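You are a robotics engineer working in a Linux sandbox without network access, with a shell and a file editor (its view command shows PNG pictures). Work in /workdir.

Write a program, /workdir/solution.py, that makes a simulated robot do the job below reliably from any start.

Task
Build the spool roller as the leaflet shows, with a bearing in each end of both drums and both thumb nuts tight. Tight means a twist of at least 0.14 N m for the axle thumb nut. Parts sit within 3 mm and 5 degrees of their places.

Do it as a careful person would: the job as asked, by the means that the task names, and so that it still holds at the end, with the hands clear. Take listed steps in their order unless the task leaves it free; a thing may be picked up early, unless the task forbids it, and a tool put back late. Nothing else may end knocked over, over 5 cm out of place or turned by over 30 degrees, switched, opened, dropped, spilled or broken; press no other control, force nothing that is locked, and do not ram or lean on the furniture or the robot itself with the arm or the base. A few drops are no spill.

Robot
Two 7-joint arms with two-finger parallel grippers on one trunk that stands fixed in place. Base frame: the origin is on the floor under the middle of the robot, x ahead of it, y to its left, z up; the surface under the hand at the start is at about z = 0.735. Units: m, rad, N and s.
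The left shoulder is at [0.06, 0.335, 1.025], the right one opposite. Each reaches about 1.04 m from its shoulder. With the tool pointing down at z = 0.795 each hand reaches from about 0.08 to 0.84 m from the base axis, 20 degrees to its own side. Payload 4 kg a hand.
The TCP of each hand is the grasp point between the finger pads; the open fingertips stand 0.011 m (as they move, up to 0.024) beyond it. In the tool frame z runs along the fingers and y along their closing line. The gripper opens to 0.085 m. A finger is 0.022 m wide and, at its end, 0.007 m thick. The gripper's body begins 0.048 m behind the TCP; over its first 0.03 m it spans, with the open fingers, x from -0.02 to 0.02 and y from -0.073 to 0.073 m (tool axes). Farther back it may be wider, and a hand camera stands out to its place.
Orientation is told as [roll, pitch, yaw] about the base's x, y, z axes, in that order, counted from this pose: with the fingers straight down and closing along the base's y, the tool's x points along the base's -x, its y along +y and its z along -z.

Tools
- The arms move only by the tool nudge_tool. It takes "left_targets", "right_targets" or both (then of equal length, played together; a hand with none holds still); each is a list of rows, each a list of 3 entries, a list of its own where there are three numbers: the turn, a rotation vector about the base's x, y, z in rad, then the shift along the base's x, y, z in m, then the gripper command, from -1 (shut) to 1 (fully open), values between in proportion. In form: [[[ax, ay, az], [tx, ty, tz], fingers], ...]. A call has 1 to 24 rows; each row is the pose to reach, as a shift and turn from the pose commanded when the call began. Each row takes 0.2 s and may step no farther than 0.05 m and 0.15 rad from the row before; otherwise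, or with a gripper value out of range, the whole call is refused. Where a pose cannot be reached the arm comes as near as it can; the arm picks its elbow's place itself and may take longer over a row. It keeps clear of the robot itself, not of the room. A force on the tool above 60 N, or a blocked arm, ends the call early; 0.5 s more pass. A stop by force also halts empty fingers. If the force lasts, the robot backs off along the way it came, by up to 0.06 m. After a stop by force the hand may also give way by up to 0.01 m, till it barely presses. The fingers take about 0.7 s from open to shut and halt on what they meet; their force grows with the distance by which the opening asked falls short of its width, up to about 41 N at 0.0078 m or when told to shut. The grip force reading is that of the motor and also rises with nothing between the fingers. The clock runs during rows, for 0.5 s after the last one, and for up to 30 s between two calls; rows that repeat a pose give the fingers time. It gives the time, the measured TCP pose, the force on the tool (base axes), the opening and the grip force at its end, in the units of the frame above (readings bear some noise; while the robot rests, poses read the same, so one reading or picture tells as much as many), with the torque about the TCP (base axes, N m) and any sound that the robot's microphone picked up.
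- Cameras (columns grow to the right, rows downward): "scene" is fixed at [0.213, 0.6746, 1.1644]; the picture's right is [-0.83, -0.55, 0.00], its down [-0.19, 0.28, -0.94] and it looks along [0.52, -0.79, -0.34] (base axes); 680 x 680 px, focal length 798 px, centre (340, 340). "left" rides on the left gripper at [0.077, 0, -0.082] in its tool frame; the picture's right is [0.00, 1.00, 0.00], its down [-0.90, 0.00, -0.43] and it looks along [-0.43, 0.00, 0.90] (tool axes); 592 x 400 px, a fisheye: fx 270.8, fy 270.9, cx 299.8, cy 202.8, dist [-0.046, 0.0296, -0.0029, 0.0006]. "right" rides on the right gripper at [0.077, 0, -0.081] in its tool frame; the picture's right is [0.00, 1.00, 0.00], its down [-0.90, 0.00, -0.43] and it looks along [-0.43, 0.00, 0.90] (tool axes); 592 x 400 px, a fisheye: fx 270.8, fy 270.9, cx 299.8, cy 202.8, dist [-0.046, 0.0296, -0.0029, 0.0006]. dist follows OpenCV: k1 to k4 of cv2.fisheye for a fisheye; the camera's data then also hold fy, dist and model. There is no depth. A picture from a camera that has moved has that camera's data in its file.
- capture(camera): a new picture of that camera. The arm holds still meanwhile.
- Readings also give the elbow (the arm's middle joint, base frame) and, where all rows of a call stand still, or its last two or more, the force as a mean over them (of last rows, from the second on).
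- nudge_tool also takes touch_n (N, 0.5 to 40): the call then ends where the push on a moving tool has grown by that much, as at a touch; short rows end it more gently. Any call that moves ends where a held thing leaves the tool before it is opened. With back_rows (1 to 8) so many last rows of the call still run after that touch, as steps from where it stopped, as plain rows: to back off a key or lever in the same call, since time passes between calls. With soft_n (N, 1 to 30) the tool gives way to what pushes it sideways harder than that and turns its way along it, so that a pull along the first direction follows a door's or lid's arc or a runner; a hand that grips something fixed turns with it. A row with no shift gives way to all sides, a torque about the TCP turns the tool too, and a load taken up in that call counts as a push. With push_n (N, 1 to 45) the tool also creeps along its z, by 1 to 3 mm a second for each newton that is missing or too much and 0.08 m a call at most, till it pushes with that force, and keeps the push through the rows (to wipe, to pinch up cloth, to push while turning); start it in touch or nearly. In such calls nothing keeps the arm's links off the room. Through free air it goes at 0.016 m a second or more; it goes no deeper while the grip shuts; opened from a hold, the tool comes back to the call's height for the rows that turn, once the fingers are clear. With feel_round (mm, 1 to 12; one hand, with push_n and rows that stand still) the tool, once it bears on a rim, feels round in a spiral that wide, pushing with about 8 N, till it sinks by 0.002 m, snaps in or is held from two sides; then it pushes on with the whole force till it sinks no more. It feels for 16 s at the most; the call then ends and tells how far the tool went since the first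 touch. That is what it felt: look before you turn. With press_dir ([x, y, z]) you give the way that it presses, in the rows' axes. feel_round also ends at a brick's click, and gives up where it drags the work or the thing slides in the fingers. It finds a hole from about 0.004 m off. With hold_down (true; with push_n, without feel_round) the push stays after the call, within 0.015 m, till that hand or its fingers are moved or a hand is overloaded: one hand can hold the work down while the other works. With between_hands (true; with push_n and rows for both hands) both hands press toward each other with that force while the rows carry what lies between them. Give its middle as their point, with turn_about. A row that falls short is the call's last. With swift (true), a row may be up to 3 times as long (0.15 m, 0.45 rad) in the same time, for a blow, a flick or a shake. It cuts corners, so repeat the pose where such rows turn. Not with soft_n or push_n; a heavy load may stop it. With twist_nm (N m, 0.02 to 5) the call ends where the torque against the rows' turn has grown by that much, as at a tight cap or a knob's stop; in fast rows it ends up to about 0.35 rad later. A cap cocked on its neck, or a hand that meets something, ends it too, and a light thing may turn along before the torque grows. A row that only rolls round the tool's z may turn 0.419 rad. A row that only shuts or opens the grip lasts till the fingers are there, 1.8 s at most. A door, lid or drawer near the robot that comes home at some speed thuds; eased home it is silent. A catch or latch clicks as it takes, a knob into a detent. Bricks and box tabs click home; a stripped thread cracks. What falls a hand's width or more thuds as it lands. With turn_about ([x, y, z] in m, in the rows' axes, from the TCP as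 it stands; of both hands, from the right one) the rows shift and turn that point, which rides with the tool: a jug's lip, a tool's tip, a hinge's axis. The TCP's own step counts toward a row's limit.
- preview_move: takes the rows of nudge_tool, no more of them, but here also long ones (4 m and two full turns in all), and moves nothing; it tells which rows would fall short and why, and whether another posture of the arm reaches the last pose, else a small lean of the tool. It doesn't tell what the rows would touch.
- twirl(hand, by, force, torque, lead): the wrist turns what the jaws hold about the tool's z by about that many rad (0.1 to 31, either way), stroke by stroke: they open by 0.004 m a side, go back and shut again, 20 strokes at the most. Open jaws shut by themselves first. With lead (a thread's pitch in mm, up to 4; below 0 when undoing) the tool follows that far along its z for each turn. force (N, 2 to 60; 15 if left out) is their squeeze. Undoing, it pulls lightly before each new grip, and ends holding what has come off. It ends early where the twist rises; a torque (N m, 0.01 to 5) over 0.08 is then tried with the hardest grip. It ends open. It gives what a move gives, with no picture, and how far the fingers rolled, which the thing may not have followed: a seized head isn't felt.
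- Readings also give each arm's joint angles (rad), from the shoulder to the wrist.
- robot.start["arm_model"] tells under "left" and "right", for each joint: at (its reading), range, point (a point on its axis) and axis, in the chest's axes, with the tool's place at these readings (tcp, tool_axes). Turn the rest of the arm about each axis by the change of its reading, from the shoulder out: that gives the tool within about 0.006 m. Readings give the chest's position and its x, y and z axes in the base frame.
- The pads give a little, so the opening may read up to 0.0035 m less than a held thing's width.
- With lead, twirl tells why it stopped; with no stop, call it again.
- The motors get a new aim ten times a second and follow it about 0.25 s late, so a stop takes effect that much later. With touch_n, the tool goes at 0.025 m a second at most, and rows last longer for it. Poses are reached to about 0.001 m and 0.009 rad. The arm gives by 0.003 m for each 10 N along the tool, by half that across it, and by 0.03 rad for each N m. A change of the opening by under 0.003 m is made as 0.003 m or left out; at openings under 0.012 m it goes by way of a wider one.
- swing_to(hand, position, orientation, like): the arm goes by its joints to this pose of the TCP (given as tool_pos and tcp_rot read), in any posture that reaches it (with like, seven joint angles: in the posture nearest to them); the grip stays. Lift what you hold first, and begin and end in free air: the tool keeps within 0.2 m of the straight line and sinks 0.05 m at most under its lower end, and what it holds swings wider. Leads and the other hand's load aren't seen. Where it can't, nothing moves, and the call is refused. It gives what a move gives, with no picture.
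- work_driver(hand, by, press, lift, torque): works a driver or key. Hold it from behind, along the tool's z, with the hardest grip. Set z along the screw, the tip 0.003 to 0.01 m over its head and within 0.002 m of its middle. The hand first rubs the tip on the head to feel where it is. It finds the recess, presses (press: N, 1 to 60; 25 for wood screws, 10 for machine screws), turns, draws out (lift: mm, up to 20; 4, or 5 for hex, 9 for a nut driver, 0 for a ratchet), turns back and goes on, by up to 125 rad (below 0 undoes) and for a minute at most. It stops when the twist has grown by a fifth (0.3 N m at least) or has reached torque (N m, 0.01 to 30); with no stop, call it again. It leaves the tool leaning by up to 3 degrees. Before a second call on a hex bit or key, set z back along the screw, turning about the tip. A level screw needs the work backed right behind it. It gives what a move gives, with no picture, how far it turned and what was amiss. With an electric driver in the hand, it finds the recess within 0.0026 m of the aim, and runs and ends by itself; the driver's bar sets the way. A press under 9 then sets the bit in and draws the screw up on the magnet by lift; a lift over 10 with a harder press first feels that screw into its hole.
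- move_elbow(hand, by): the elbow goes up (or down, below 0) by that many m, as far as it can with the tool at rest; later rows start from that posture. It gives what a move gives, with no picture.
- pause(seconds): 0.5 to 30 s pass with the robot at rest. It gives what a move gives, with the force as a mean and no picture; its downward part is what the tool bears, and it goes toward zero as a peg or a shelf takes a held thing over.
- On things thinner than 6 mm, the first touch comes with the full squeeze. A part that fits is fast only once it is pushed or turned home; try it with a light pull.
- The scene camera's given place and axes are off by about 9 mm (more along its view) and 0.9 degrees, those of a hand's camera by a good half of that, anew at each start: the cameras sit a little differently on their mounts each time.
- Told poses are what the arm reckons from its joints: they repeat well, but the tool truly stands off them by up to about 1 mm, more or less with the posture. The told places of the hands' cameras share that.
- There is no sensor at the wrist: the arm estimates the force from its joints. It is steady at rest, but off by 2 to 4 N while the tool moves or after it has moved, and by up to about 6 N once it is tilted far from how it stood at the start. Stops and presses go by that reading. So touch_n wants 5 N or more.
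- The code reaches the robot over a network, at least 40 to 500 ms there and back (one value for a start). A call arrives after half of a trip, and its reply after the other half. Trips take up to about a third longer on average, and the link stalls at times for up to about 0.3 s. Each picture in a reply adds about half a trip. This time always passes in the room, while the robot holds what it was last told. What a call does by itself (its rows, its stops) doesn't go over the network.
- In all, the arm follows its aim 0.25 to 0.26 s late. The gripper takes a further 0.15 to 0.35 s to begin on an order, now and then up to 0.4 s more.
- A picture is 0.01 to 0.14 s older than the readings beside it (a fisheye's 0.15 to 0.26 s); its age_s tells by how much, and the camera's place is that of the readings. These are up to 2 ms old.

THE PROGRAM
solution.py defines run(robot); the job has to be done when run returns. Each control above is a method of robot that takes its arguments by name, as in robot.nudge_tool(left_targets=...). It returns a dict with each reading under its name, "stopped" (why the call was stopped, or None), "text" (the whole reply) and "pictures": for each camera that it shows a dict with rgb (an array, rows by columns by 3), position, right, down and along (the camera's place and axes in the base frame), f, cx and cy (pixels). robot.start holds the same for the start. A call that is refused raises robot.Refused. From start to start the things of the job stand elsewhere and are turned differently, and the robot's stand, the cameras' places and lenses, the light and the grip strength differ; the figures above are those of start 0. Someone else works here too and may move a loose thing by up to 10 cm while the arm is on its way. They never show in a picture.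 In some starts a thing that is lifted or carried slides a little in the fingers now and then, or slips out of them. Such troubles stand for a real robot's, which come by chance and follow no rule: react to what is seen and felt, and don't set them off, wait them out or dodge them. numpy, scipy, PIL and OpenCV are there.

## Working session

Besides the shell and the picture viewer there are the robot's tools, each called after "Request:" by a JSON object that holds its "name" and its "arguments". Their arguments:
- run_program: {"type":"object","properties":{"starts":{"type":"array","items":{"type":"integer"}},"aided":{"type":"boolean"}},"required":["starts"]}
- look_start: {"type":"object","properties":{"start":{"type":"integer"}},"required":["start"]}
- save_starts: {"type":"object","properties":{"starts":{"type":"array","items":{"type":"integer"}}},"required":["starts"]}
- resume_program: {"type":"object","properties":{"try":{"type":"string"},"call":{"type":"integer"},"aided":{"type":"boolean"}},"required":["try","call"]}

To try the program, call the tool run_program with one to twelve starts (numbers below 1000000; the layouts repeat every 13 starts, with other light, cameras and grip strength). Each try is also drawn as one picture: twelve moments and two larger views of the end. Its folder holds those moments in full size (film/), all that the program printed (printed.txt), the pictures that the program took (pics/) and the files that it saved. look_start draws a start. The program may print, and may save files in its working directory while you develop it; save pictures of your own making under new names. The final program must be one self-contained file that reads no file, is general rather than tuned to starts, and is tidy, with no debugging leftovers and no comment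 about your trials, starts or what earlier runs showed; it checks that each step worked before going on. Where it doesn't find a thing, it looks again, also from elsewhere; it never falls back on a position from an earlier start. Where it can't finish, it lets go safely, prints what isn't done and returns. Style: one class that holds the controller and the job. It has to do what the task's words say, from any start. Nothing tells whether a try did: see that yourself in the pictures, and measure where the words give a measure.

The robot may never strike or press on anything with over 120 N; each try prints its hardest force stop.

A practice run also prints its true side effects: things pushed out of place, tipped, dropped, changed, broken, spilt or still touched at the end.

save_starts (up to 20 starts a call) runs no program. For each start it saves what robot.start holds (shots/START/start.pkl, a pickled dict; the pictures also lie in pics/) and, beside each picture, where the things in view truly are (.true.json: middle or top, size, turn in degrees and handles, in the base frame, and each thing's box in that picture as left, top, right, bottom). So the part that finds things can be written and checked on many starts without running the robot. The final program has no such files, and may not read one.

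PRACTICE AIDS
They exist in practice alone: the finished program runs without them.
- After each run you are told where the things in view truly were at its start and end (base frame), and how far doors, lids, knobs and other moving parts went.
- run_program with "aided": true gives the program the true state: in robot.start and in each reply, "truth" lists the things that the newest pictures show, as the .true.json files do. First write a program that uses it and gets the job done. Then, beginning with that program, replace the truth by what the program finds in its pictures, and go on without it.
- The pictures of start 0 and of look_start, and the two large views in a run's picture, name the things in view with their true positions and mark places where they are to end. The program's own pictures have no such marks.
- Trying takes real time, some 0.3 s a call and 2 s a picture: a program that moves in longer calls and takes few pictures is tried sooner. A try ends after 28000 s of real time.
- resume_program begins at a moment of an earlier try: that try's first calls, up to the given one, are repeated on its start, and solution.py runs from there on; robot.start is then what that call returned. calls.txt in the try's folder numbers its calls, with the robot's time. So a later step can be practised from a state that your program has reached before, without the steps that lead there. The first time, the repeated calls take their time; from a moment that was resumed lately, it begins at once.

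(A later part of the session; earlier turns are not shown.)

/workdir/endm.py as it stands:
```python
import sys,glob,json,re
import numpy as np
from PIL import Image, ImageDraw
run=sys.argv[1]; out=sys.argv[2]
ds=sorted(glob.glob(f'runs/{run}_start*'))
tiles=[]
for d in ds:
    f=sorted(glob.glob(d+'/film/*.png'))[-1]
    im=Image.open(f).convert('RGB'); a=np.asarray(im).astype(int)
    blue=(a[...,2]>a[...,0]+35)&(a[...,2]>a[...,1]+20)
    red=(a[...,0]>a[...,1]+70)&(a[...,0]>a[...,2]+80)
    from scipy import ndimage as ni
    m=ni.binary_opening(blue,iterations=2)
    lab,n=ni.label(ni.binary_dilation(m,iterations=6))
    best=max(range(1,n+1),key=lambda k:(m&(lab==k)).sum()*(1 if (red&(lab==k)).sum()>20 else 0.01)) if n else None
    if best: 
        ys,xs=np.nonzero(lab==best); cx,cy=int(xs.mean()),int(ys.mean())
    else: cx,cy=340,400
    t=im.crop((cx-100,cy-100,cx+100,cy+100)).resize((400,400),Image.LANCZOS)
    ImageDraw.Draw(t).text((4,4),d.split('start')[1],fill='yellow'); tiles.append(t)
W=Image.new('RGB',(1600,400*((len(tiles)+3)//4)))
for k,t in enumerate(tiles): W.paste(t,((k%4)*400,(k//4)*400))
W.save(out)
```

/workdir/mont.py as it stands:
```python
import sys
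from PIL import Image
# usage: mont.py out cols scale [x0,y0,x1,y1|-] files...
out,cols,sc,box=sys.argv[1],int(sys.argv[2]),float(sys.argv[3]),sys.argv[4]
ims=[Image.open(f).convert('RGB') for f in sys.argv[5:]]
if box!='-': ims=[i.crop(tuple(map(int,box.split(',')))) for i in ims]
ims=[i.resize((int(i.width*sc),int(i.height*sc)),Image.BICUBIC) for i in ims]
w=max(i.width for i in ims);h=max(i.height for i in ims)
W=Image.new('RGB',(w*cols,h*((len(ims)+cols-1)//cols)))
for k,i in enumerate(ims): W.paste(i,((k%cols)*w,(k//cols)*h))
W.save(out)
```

```bash
cd /workdir && python endm.py 050 v/end050.png && fs=""; for s in $(seq 412 423); do fs="$fs $(ls runs/050_start$s/pics/*.png | sort -t/ -k4 -n | tail -1)"; done; python mont.py v/end050b.png 4 0.68 - $fs; grep -n "def follow" -A48 solution.py
```

```text
1008:    def follow(self, hand, poses, turning=0.14, **stops):
1009-        """Moves through the poses; False if the robot stopped on the way."""
1010-        rows = []
1011-        for start, end in zip([self.aim[hand]] + poses, poses):
1012-            twist = twist_between(start, end)
1013-            count = 1 + int(max(np.linalg.norm(twist[:3]) / 0.042, np.linalg.norm(twist[3:]) / turning))
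1014-            rows += [nudged(start, twist * (k + 1) / count) for k in range(count)]
1015-        fingers = float(np.clip(self.opening[hand] / 0.0425 - 1, -1, 1))
1016-        for first in range(0, len(rows), 24):
1017-            twists = [twist_between(self.aim[hand], row) for row in rows[first:first + 24]]
1018-            targets = [[twist[3:].tolist(), twist[:3].tolist(), fingers] for twist in twists]
1019-            self.reading = self.robot.nudge_tool(**{hand + "_targets": targets}, **stops)
1020-            aim = nudged(self.aim[hand], twists[-1])
1021-            stopped = self.reading["stopped"] or not near(aim, self.tool(hand), 15 * MM, 0.08)
1022-            self.aim.update({side: self.tool(side) for side in HANDS} if stopped else {hand: aim})
1023-            self.note(self.reading)
1024-            if stopped:
1025-                return False
1026-        return True
1027-
1028-    def feel(self, hand, pose, force):
1029-        """Moves gently toward the pose; False if it meets something, which it takes two touches to tell."""
1030-        for _ in range(5):
1031-            before = self.tool(hand)
1032-            if self.follow(hand, [pose], touch_n=force) or near(pose, self.tool(hand), 2.5 * MM):
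1033-                return True
1034-            if near(before, self.tool(hand), 3 * MM):
1035-                break
1036-        return False
1037-
1038-    def set_fingers(self, hand, opening):
1039-        self.opening[hand] = opening
1040-        self.follow(hand, [self.aim[hand]])
1041-
1042-    def grasp(self, hand, width, what, slack=7.5 * MM):
1043-        self.set_fingers(hand, 0)
1044-        if not width - slack < self.width(hand) < width + 2.5 * MM:
1045-            raise RuntimeError(f"the {hand} hand didn't get hold of the {what}")
1046-
1047-    def release(self, hand):
1048-        self.held[hand] = None
1049-        self.set_fingers(hand, max(self.width(hand), 0.02) + 12 * MM)
1050-
1051-    def body(self, hand):
1052-        """The hand and what it holds, as balls in the tool frame."""
1053-        part, balls = self.held[hand], hand_balls(round(self.opening[hand] or self.width(hand), 3))
1054-        return balls if part is None else np.vstack([balls, load_balls(part, part.grip)])
1055-
1056-    def hand_in_place(self, hand):
```

View /workdir/v/end050.png

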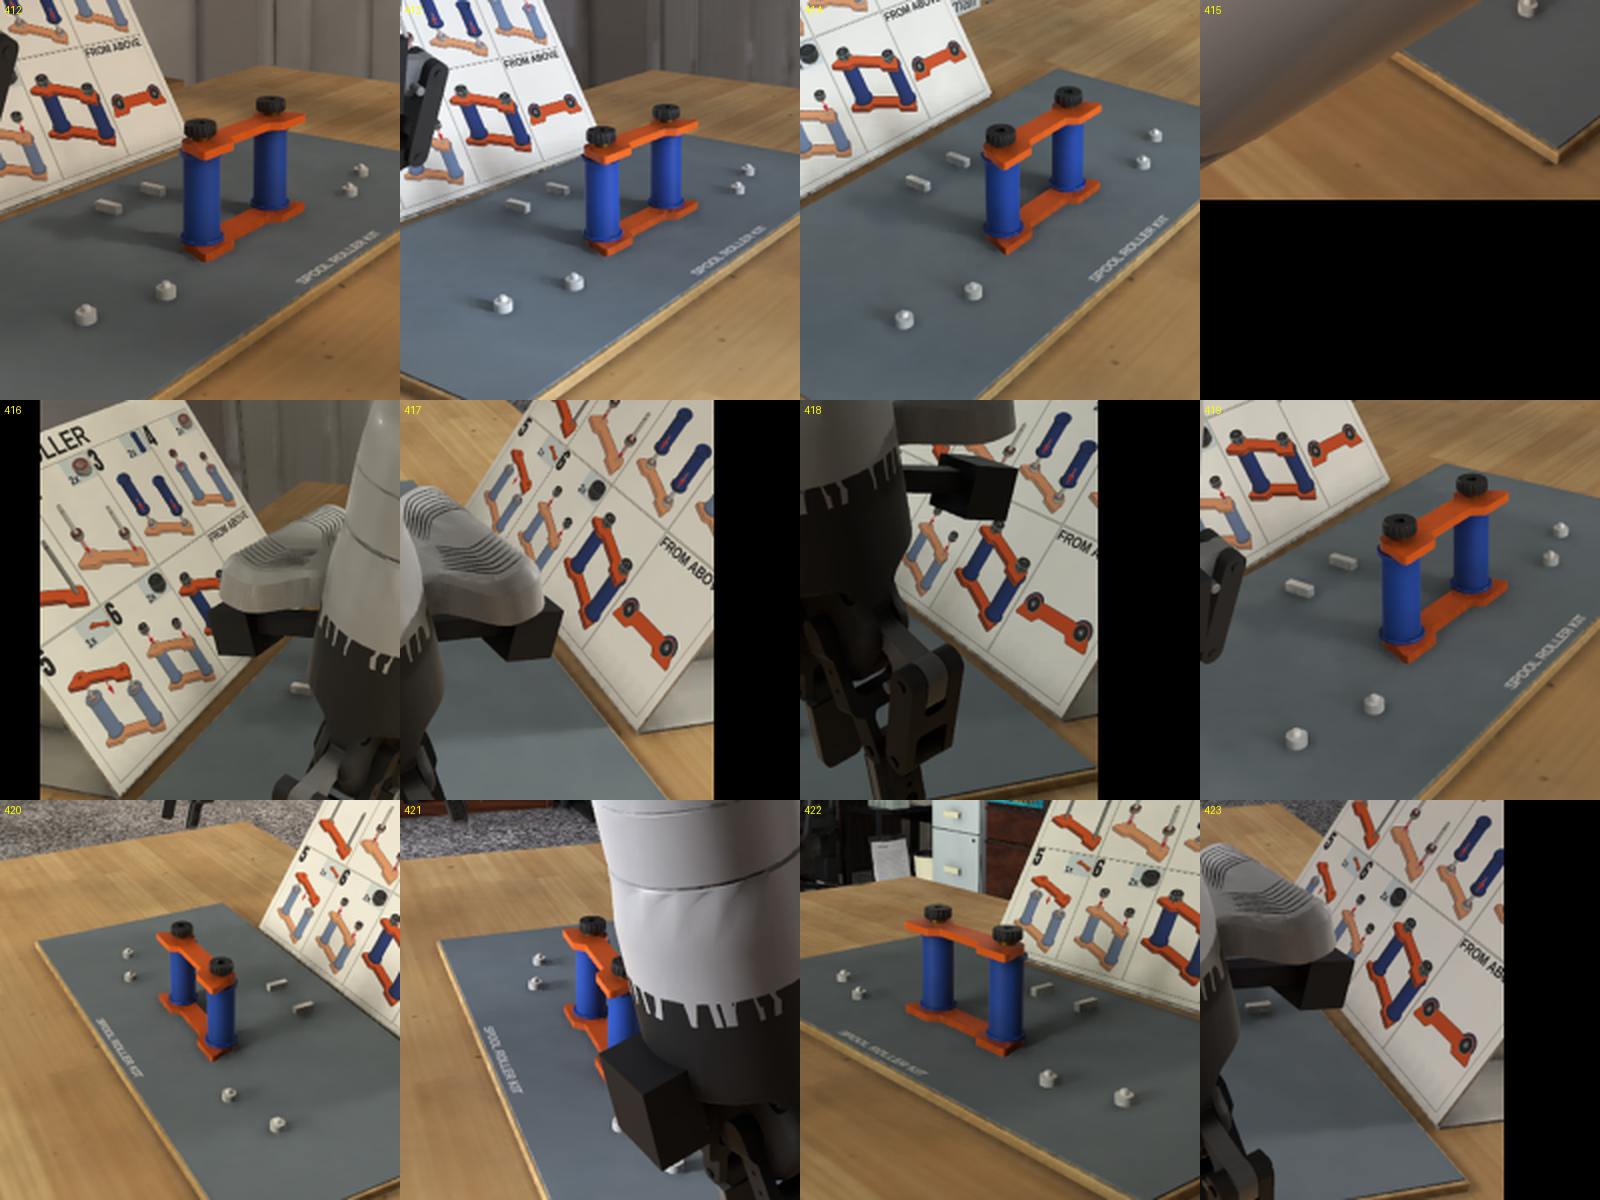

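View /workdir/v/end050b.png

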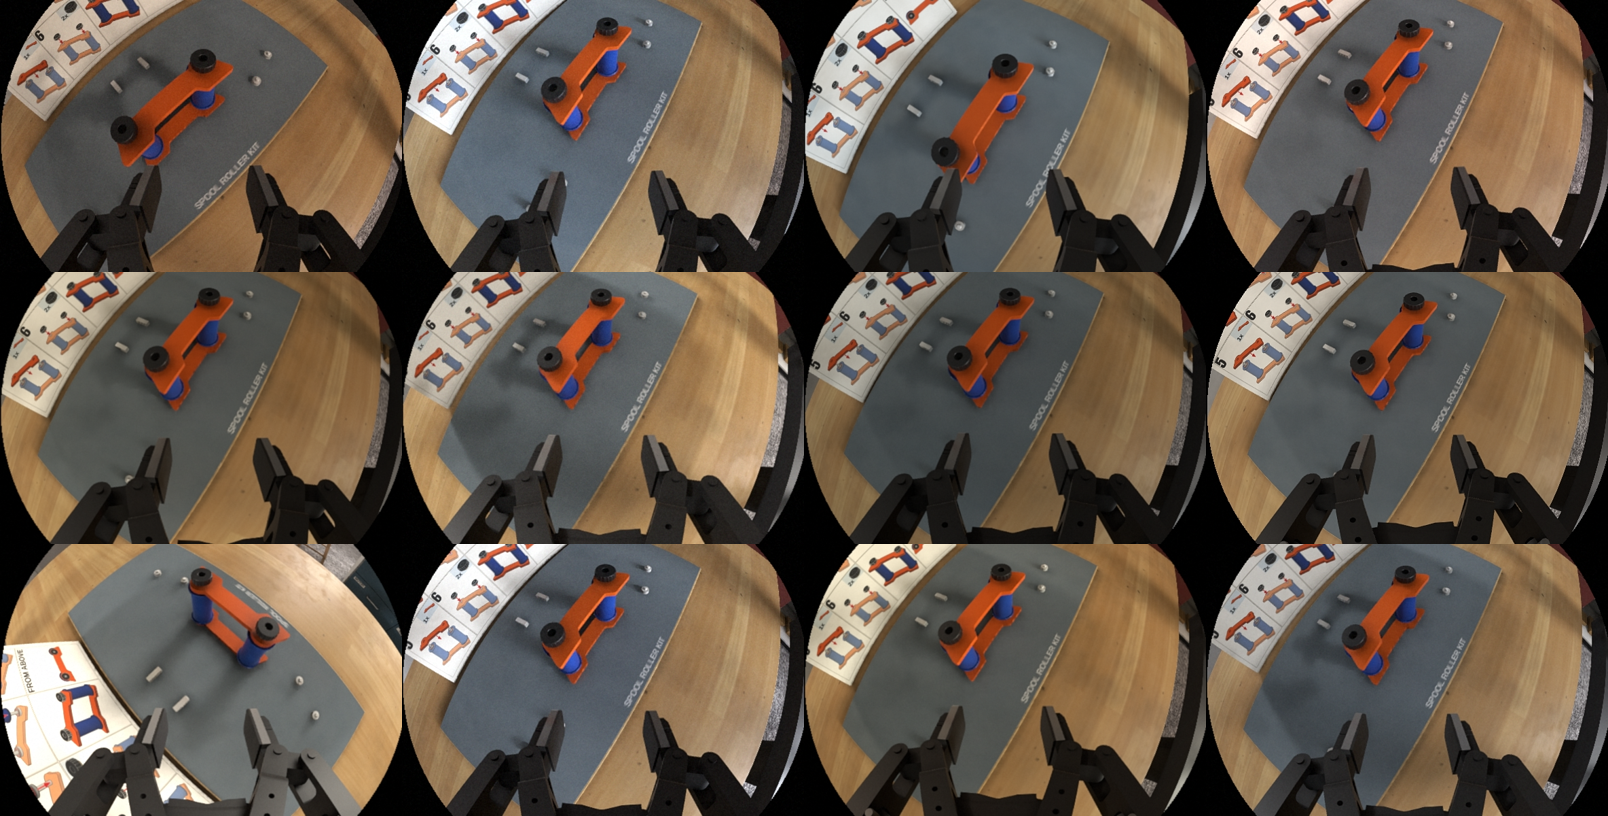

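```bash
cd /workdir && md5sum solution.py runs/050_start423/solution.py runs/049_start400/solution.py && cat runs/0{49,50}_start*/printed.txt | grep -vE "in place|is built" | sed -E 's/^[^:]*: //' | sort | uniq -c; grep -l "slipped" runs/0{49,50}_start*/printed.txt | wc -l; grep -nE "^(import|from|class|def run)" solution.py; grep -nE "#" solution.py | grep -viE "# -{10}" | cut -c1-130 | head -50
```

```text
8cfcbe9738e505e21c22d3e25fee3385  solution.py
8cfcbe9738e505e21c22d3e25fee3385  runs/050_start423/solution.py
8cfcbe9738e505e21c22d3e25fee3385  runs/049_start400/solution.py
      1 row 1 steps farther than a row can; nothing moved
      1 the bearing slipped out of the right hand
      1 the loose cheek doesn't go onto its axle
      1 the loose cheek slipped out of the left hand
      4 the nut is no longer where it was
      1 the nut isn't on its axle
      1 the nut isn't where it was left
      3 the nut slipped out of the left hand
      6 the nut slipped out of the right hand
      1 the right hand didn't get hold of the nut
6
6:from functools import lru_cache
7:from itertools import groupby, product
8:from types import SimpleNamespace
10:import cv2
11:import numpy as np
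12:from scipy import ndimage
13:from scipy.linalg import block_diag
14:from scipy.spatial.transform import Rotation
970:class RollerBuilder:
1859:def run(robot):
93:# One row a solid: centre, half sizes, round or not, colour, axes.
183:# One row a point of an edge: place, tangent, outward direction, the normals of the two faces that
184:# meet there, colour, and how squarely the first face has to be seen.
297:# The leaflet's steps: the part, its places along the axle cheek, and the height of its middle above the cheek's.
307:# For each colour: weights of red, green and blue that make it stand out, and the least step of that
308:# sum, as a share of the brightness, that counts as an edge.  No weights: any change counts.
765:REACH, FULL_REACH = 0.727, 0.731  # Shoulder to wrist: plans keep a margin for a part that ends up held askew.
770:ALOFT = {hand: np.array([0.47, 0.3 * SIDE[hand], 1.46]) for hand in HANDS}  # Where the wrist is unwound.
774:STROKE_STEP = 10  # Degrees that a nut is turned in one row.
775:TIGHT = 0.155  # N m: what a nut has to bear, with a margin for the readings' noise.
777:# The line along which the pads touch a part (its middle and half its length), the part's width there,
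778:# and how far beyond the TCP that line is best held, all in mm.
783:# For parts that lie awkwardly: a rough hold takes a small part as a lump, whichever way it lies.
789:# Tilts of the hand and what each costs: the best ones let its camera see both the part and the axle.
```

View /workdir/runs/050_start413/film.png

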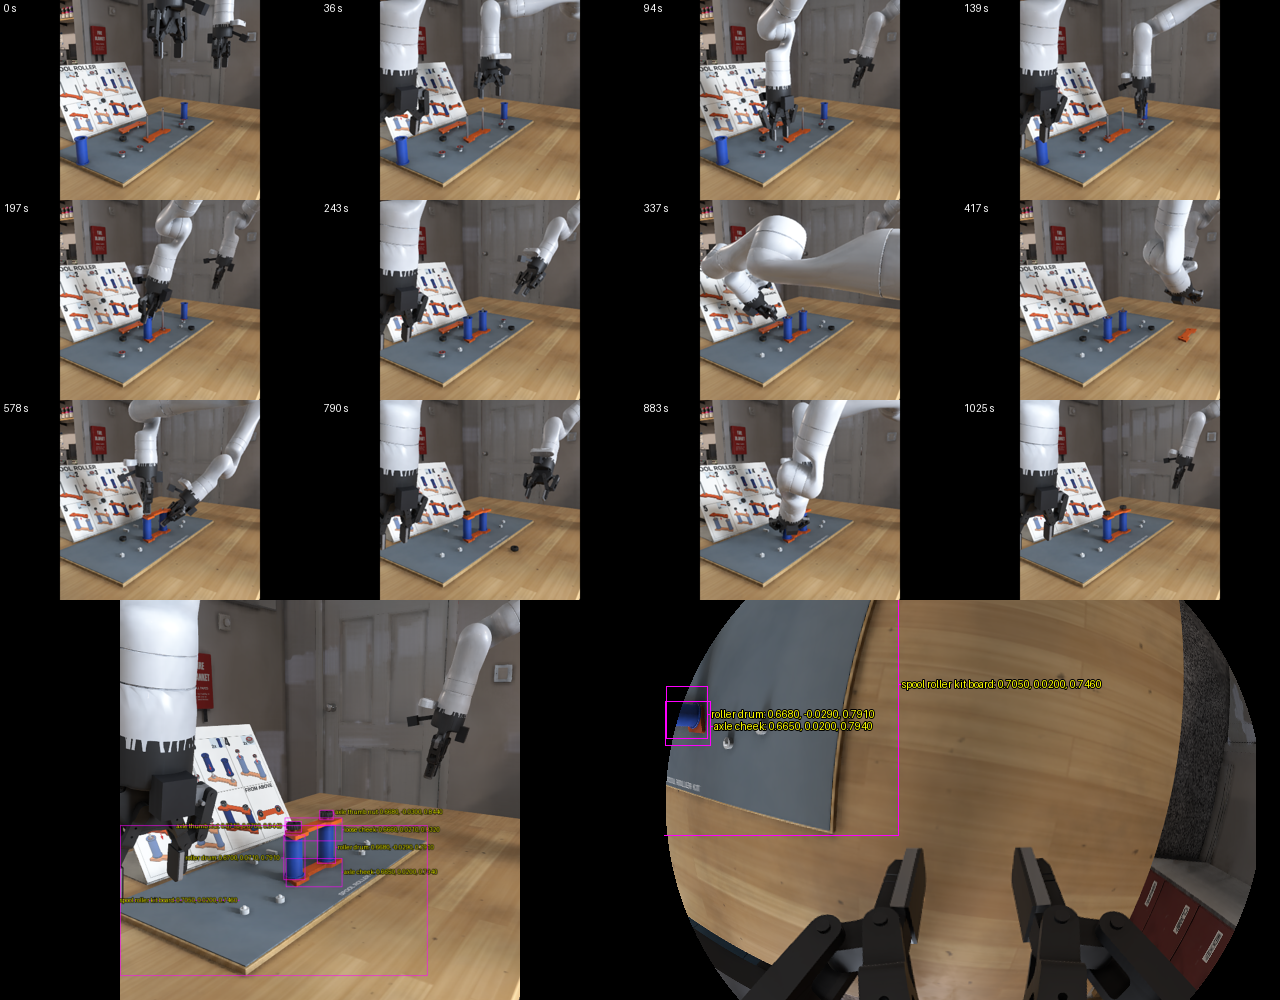

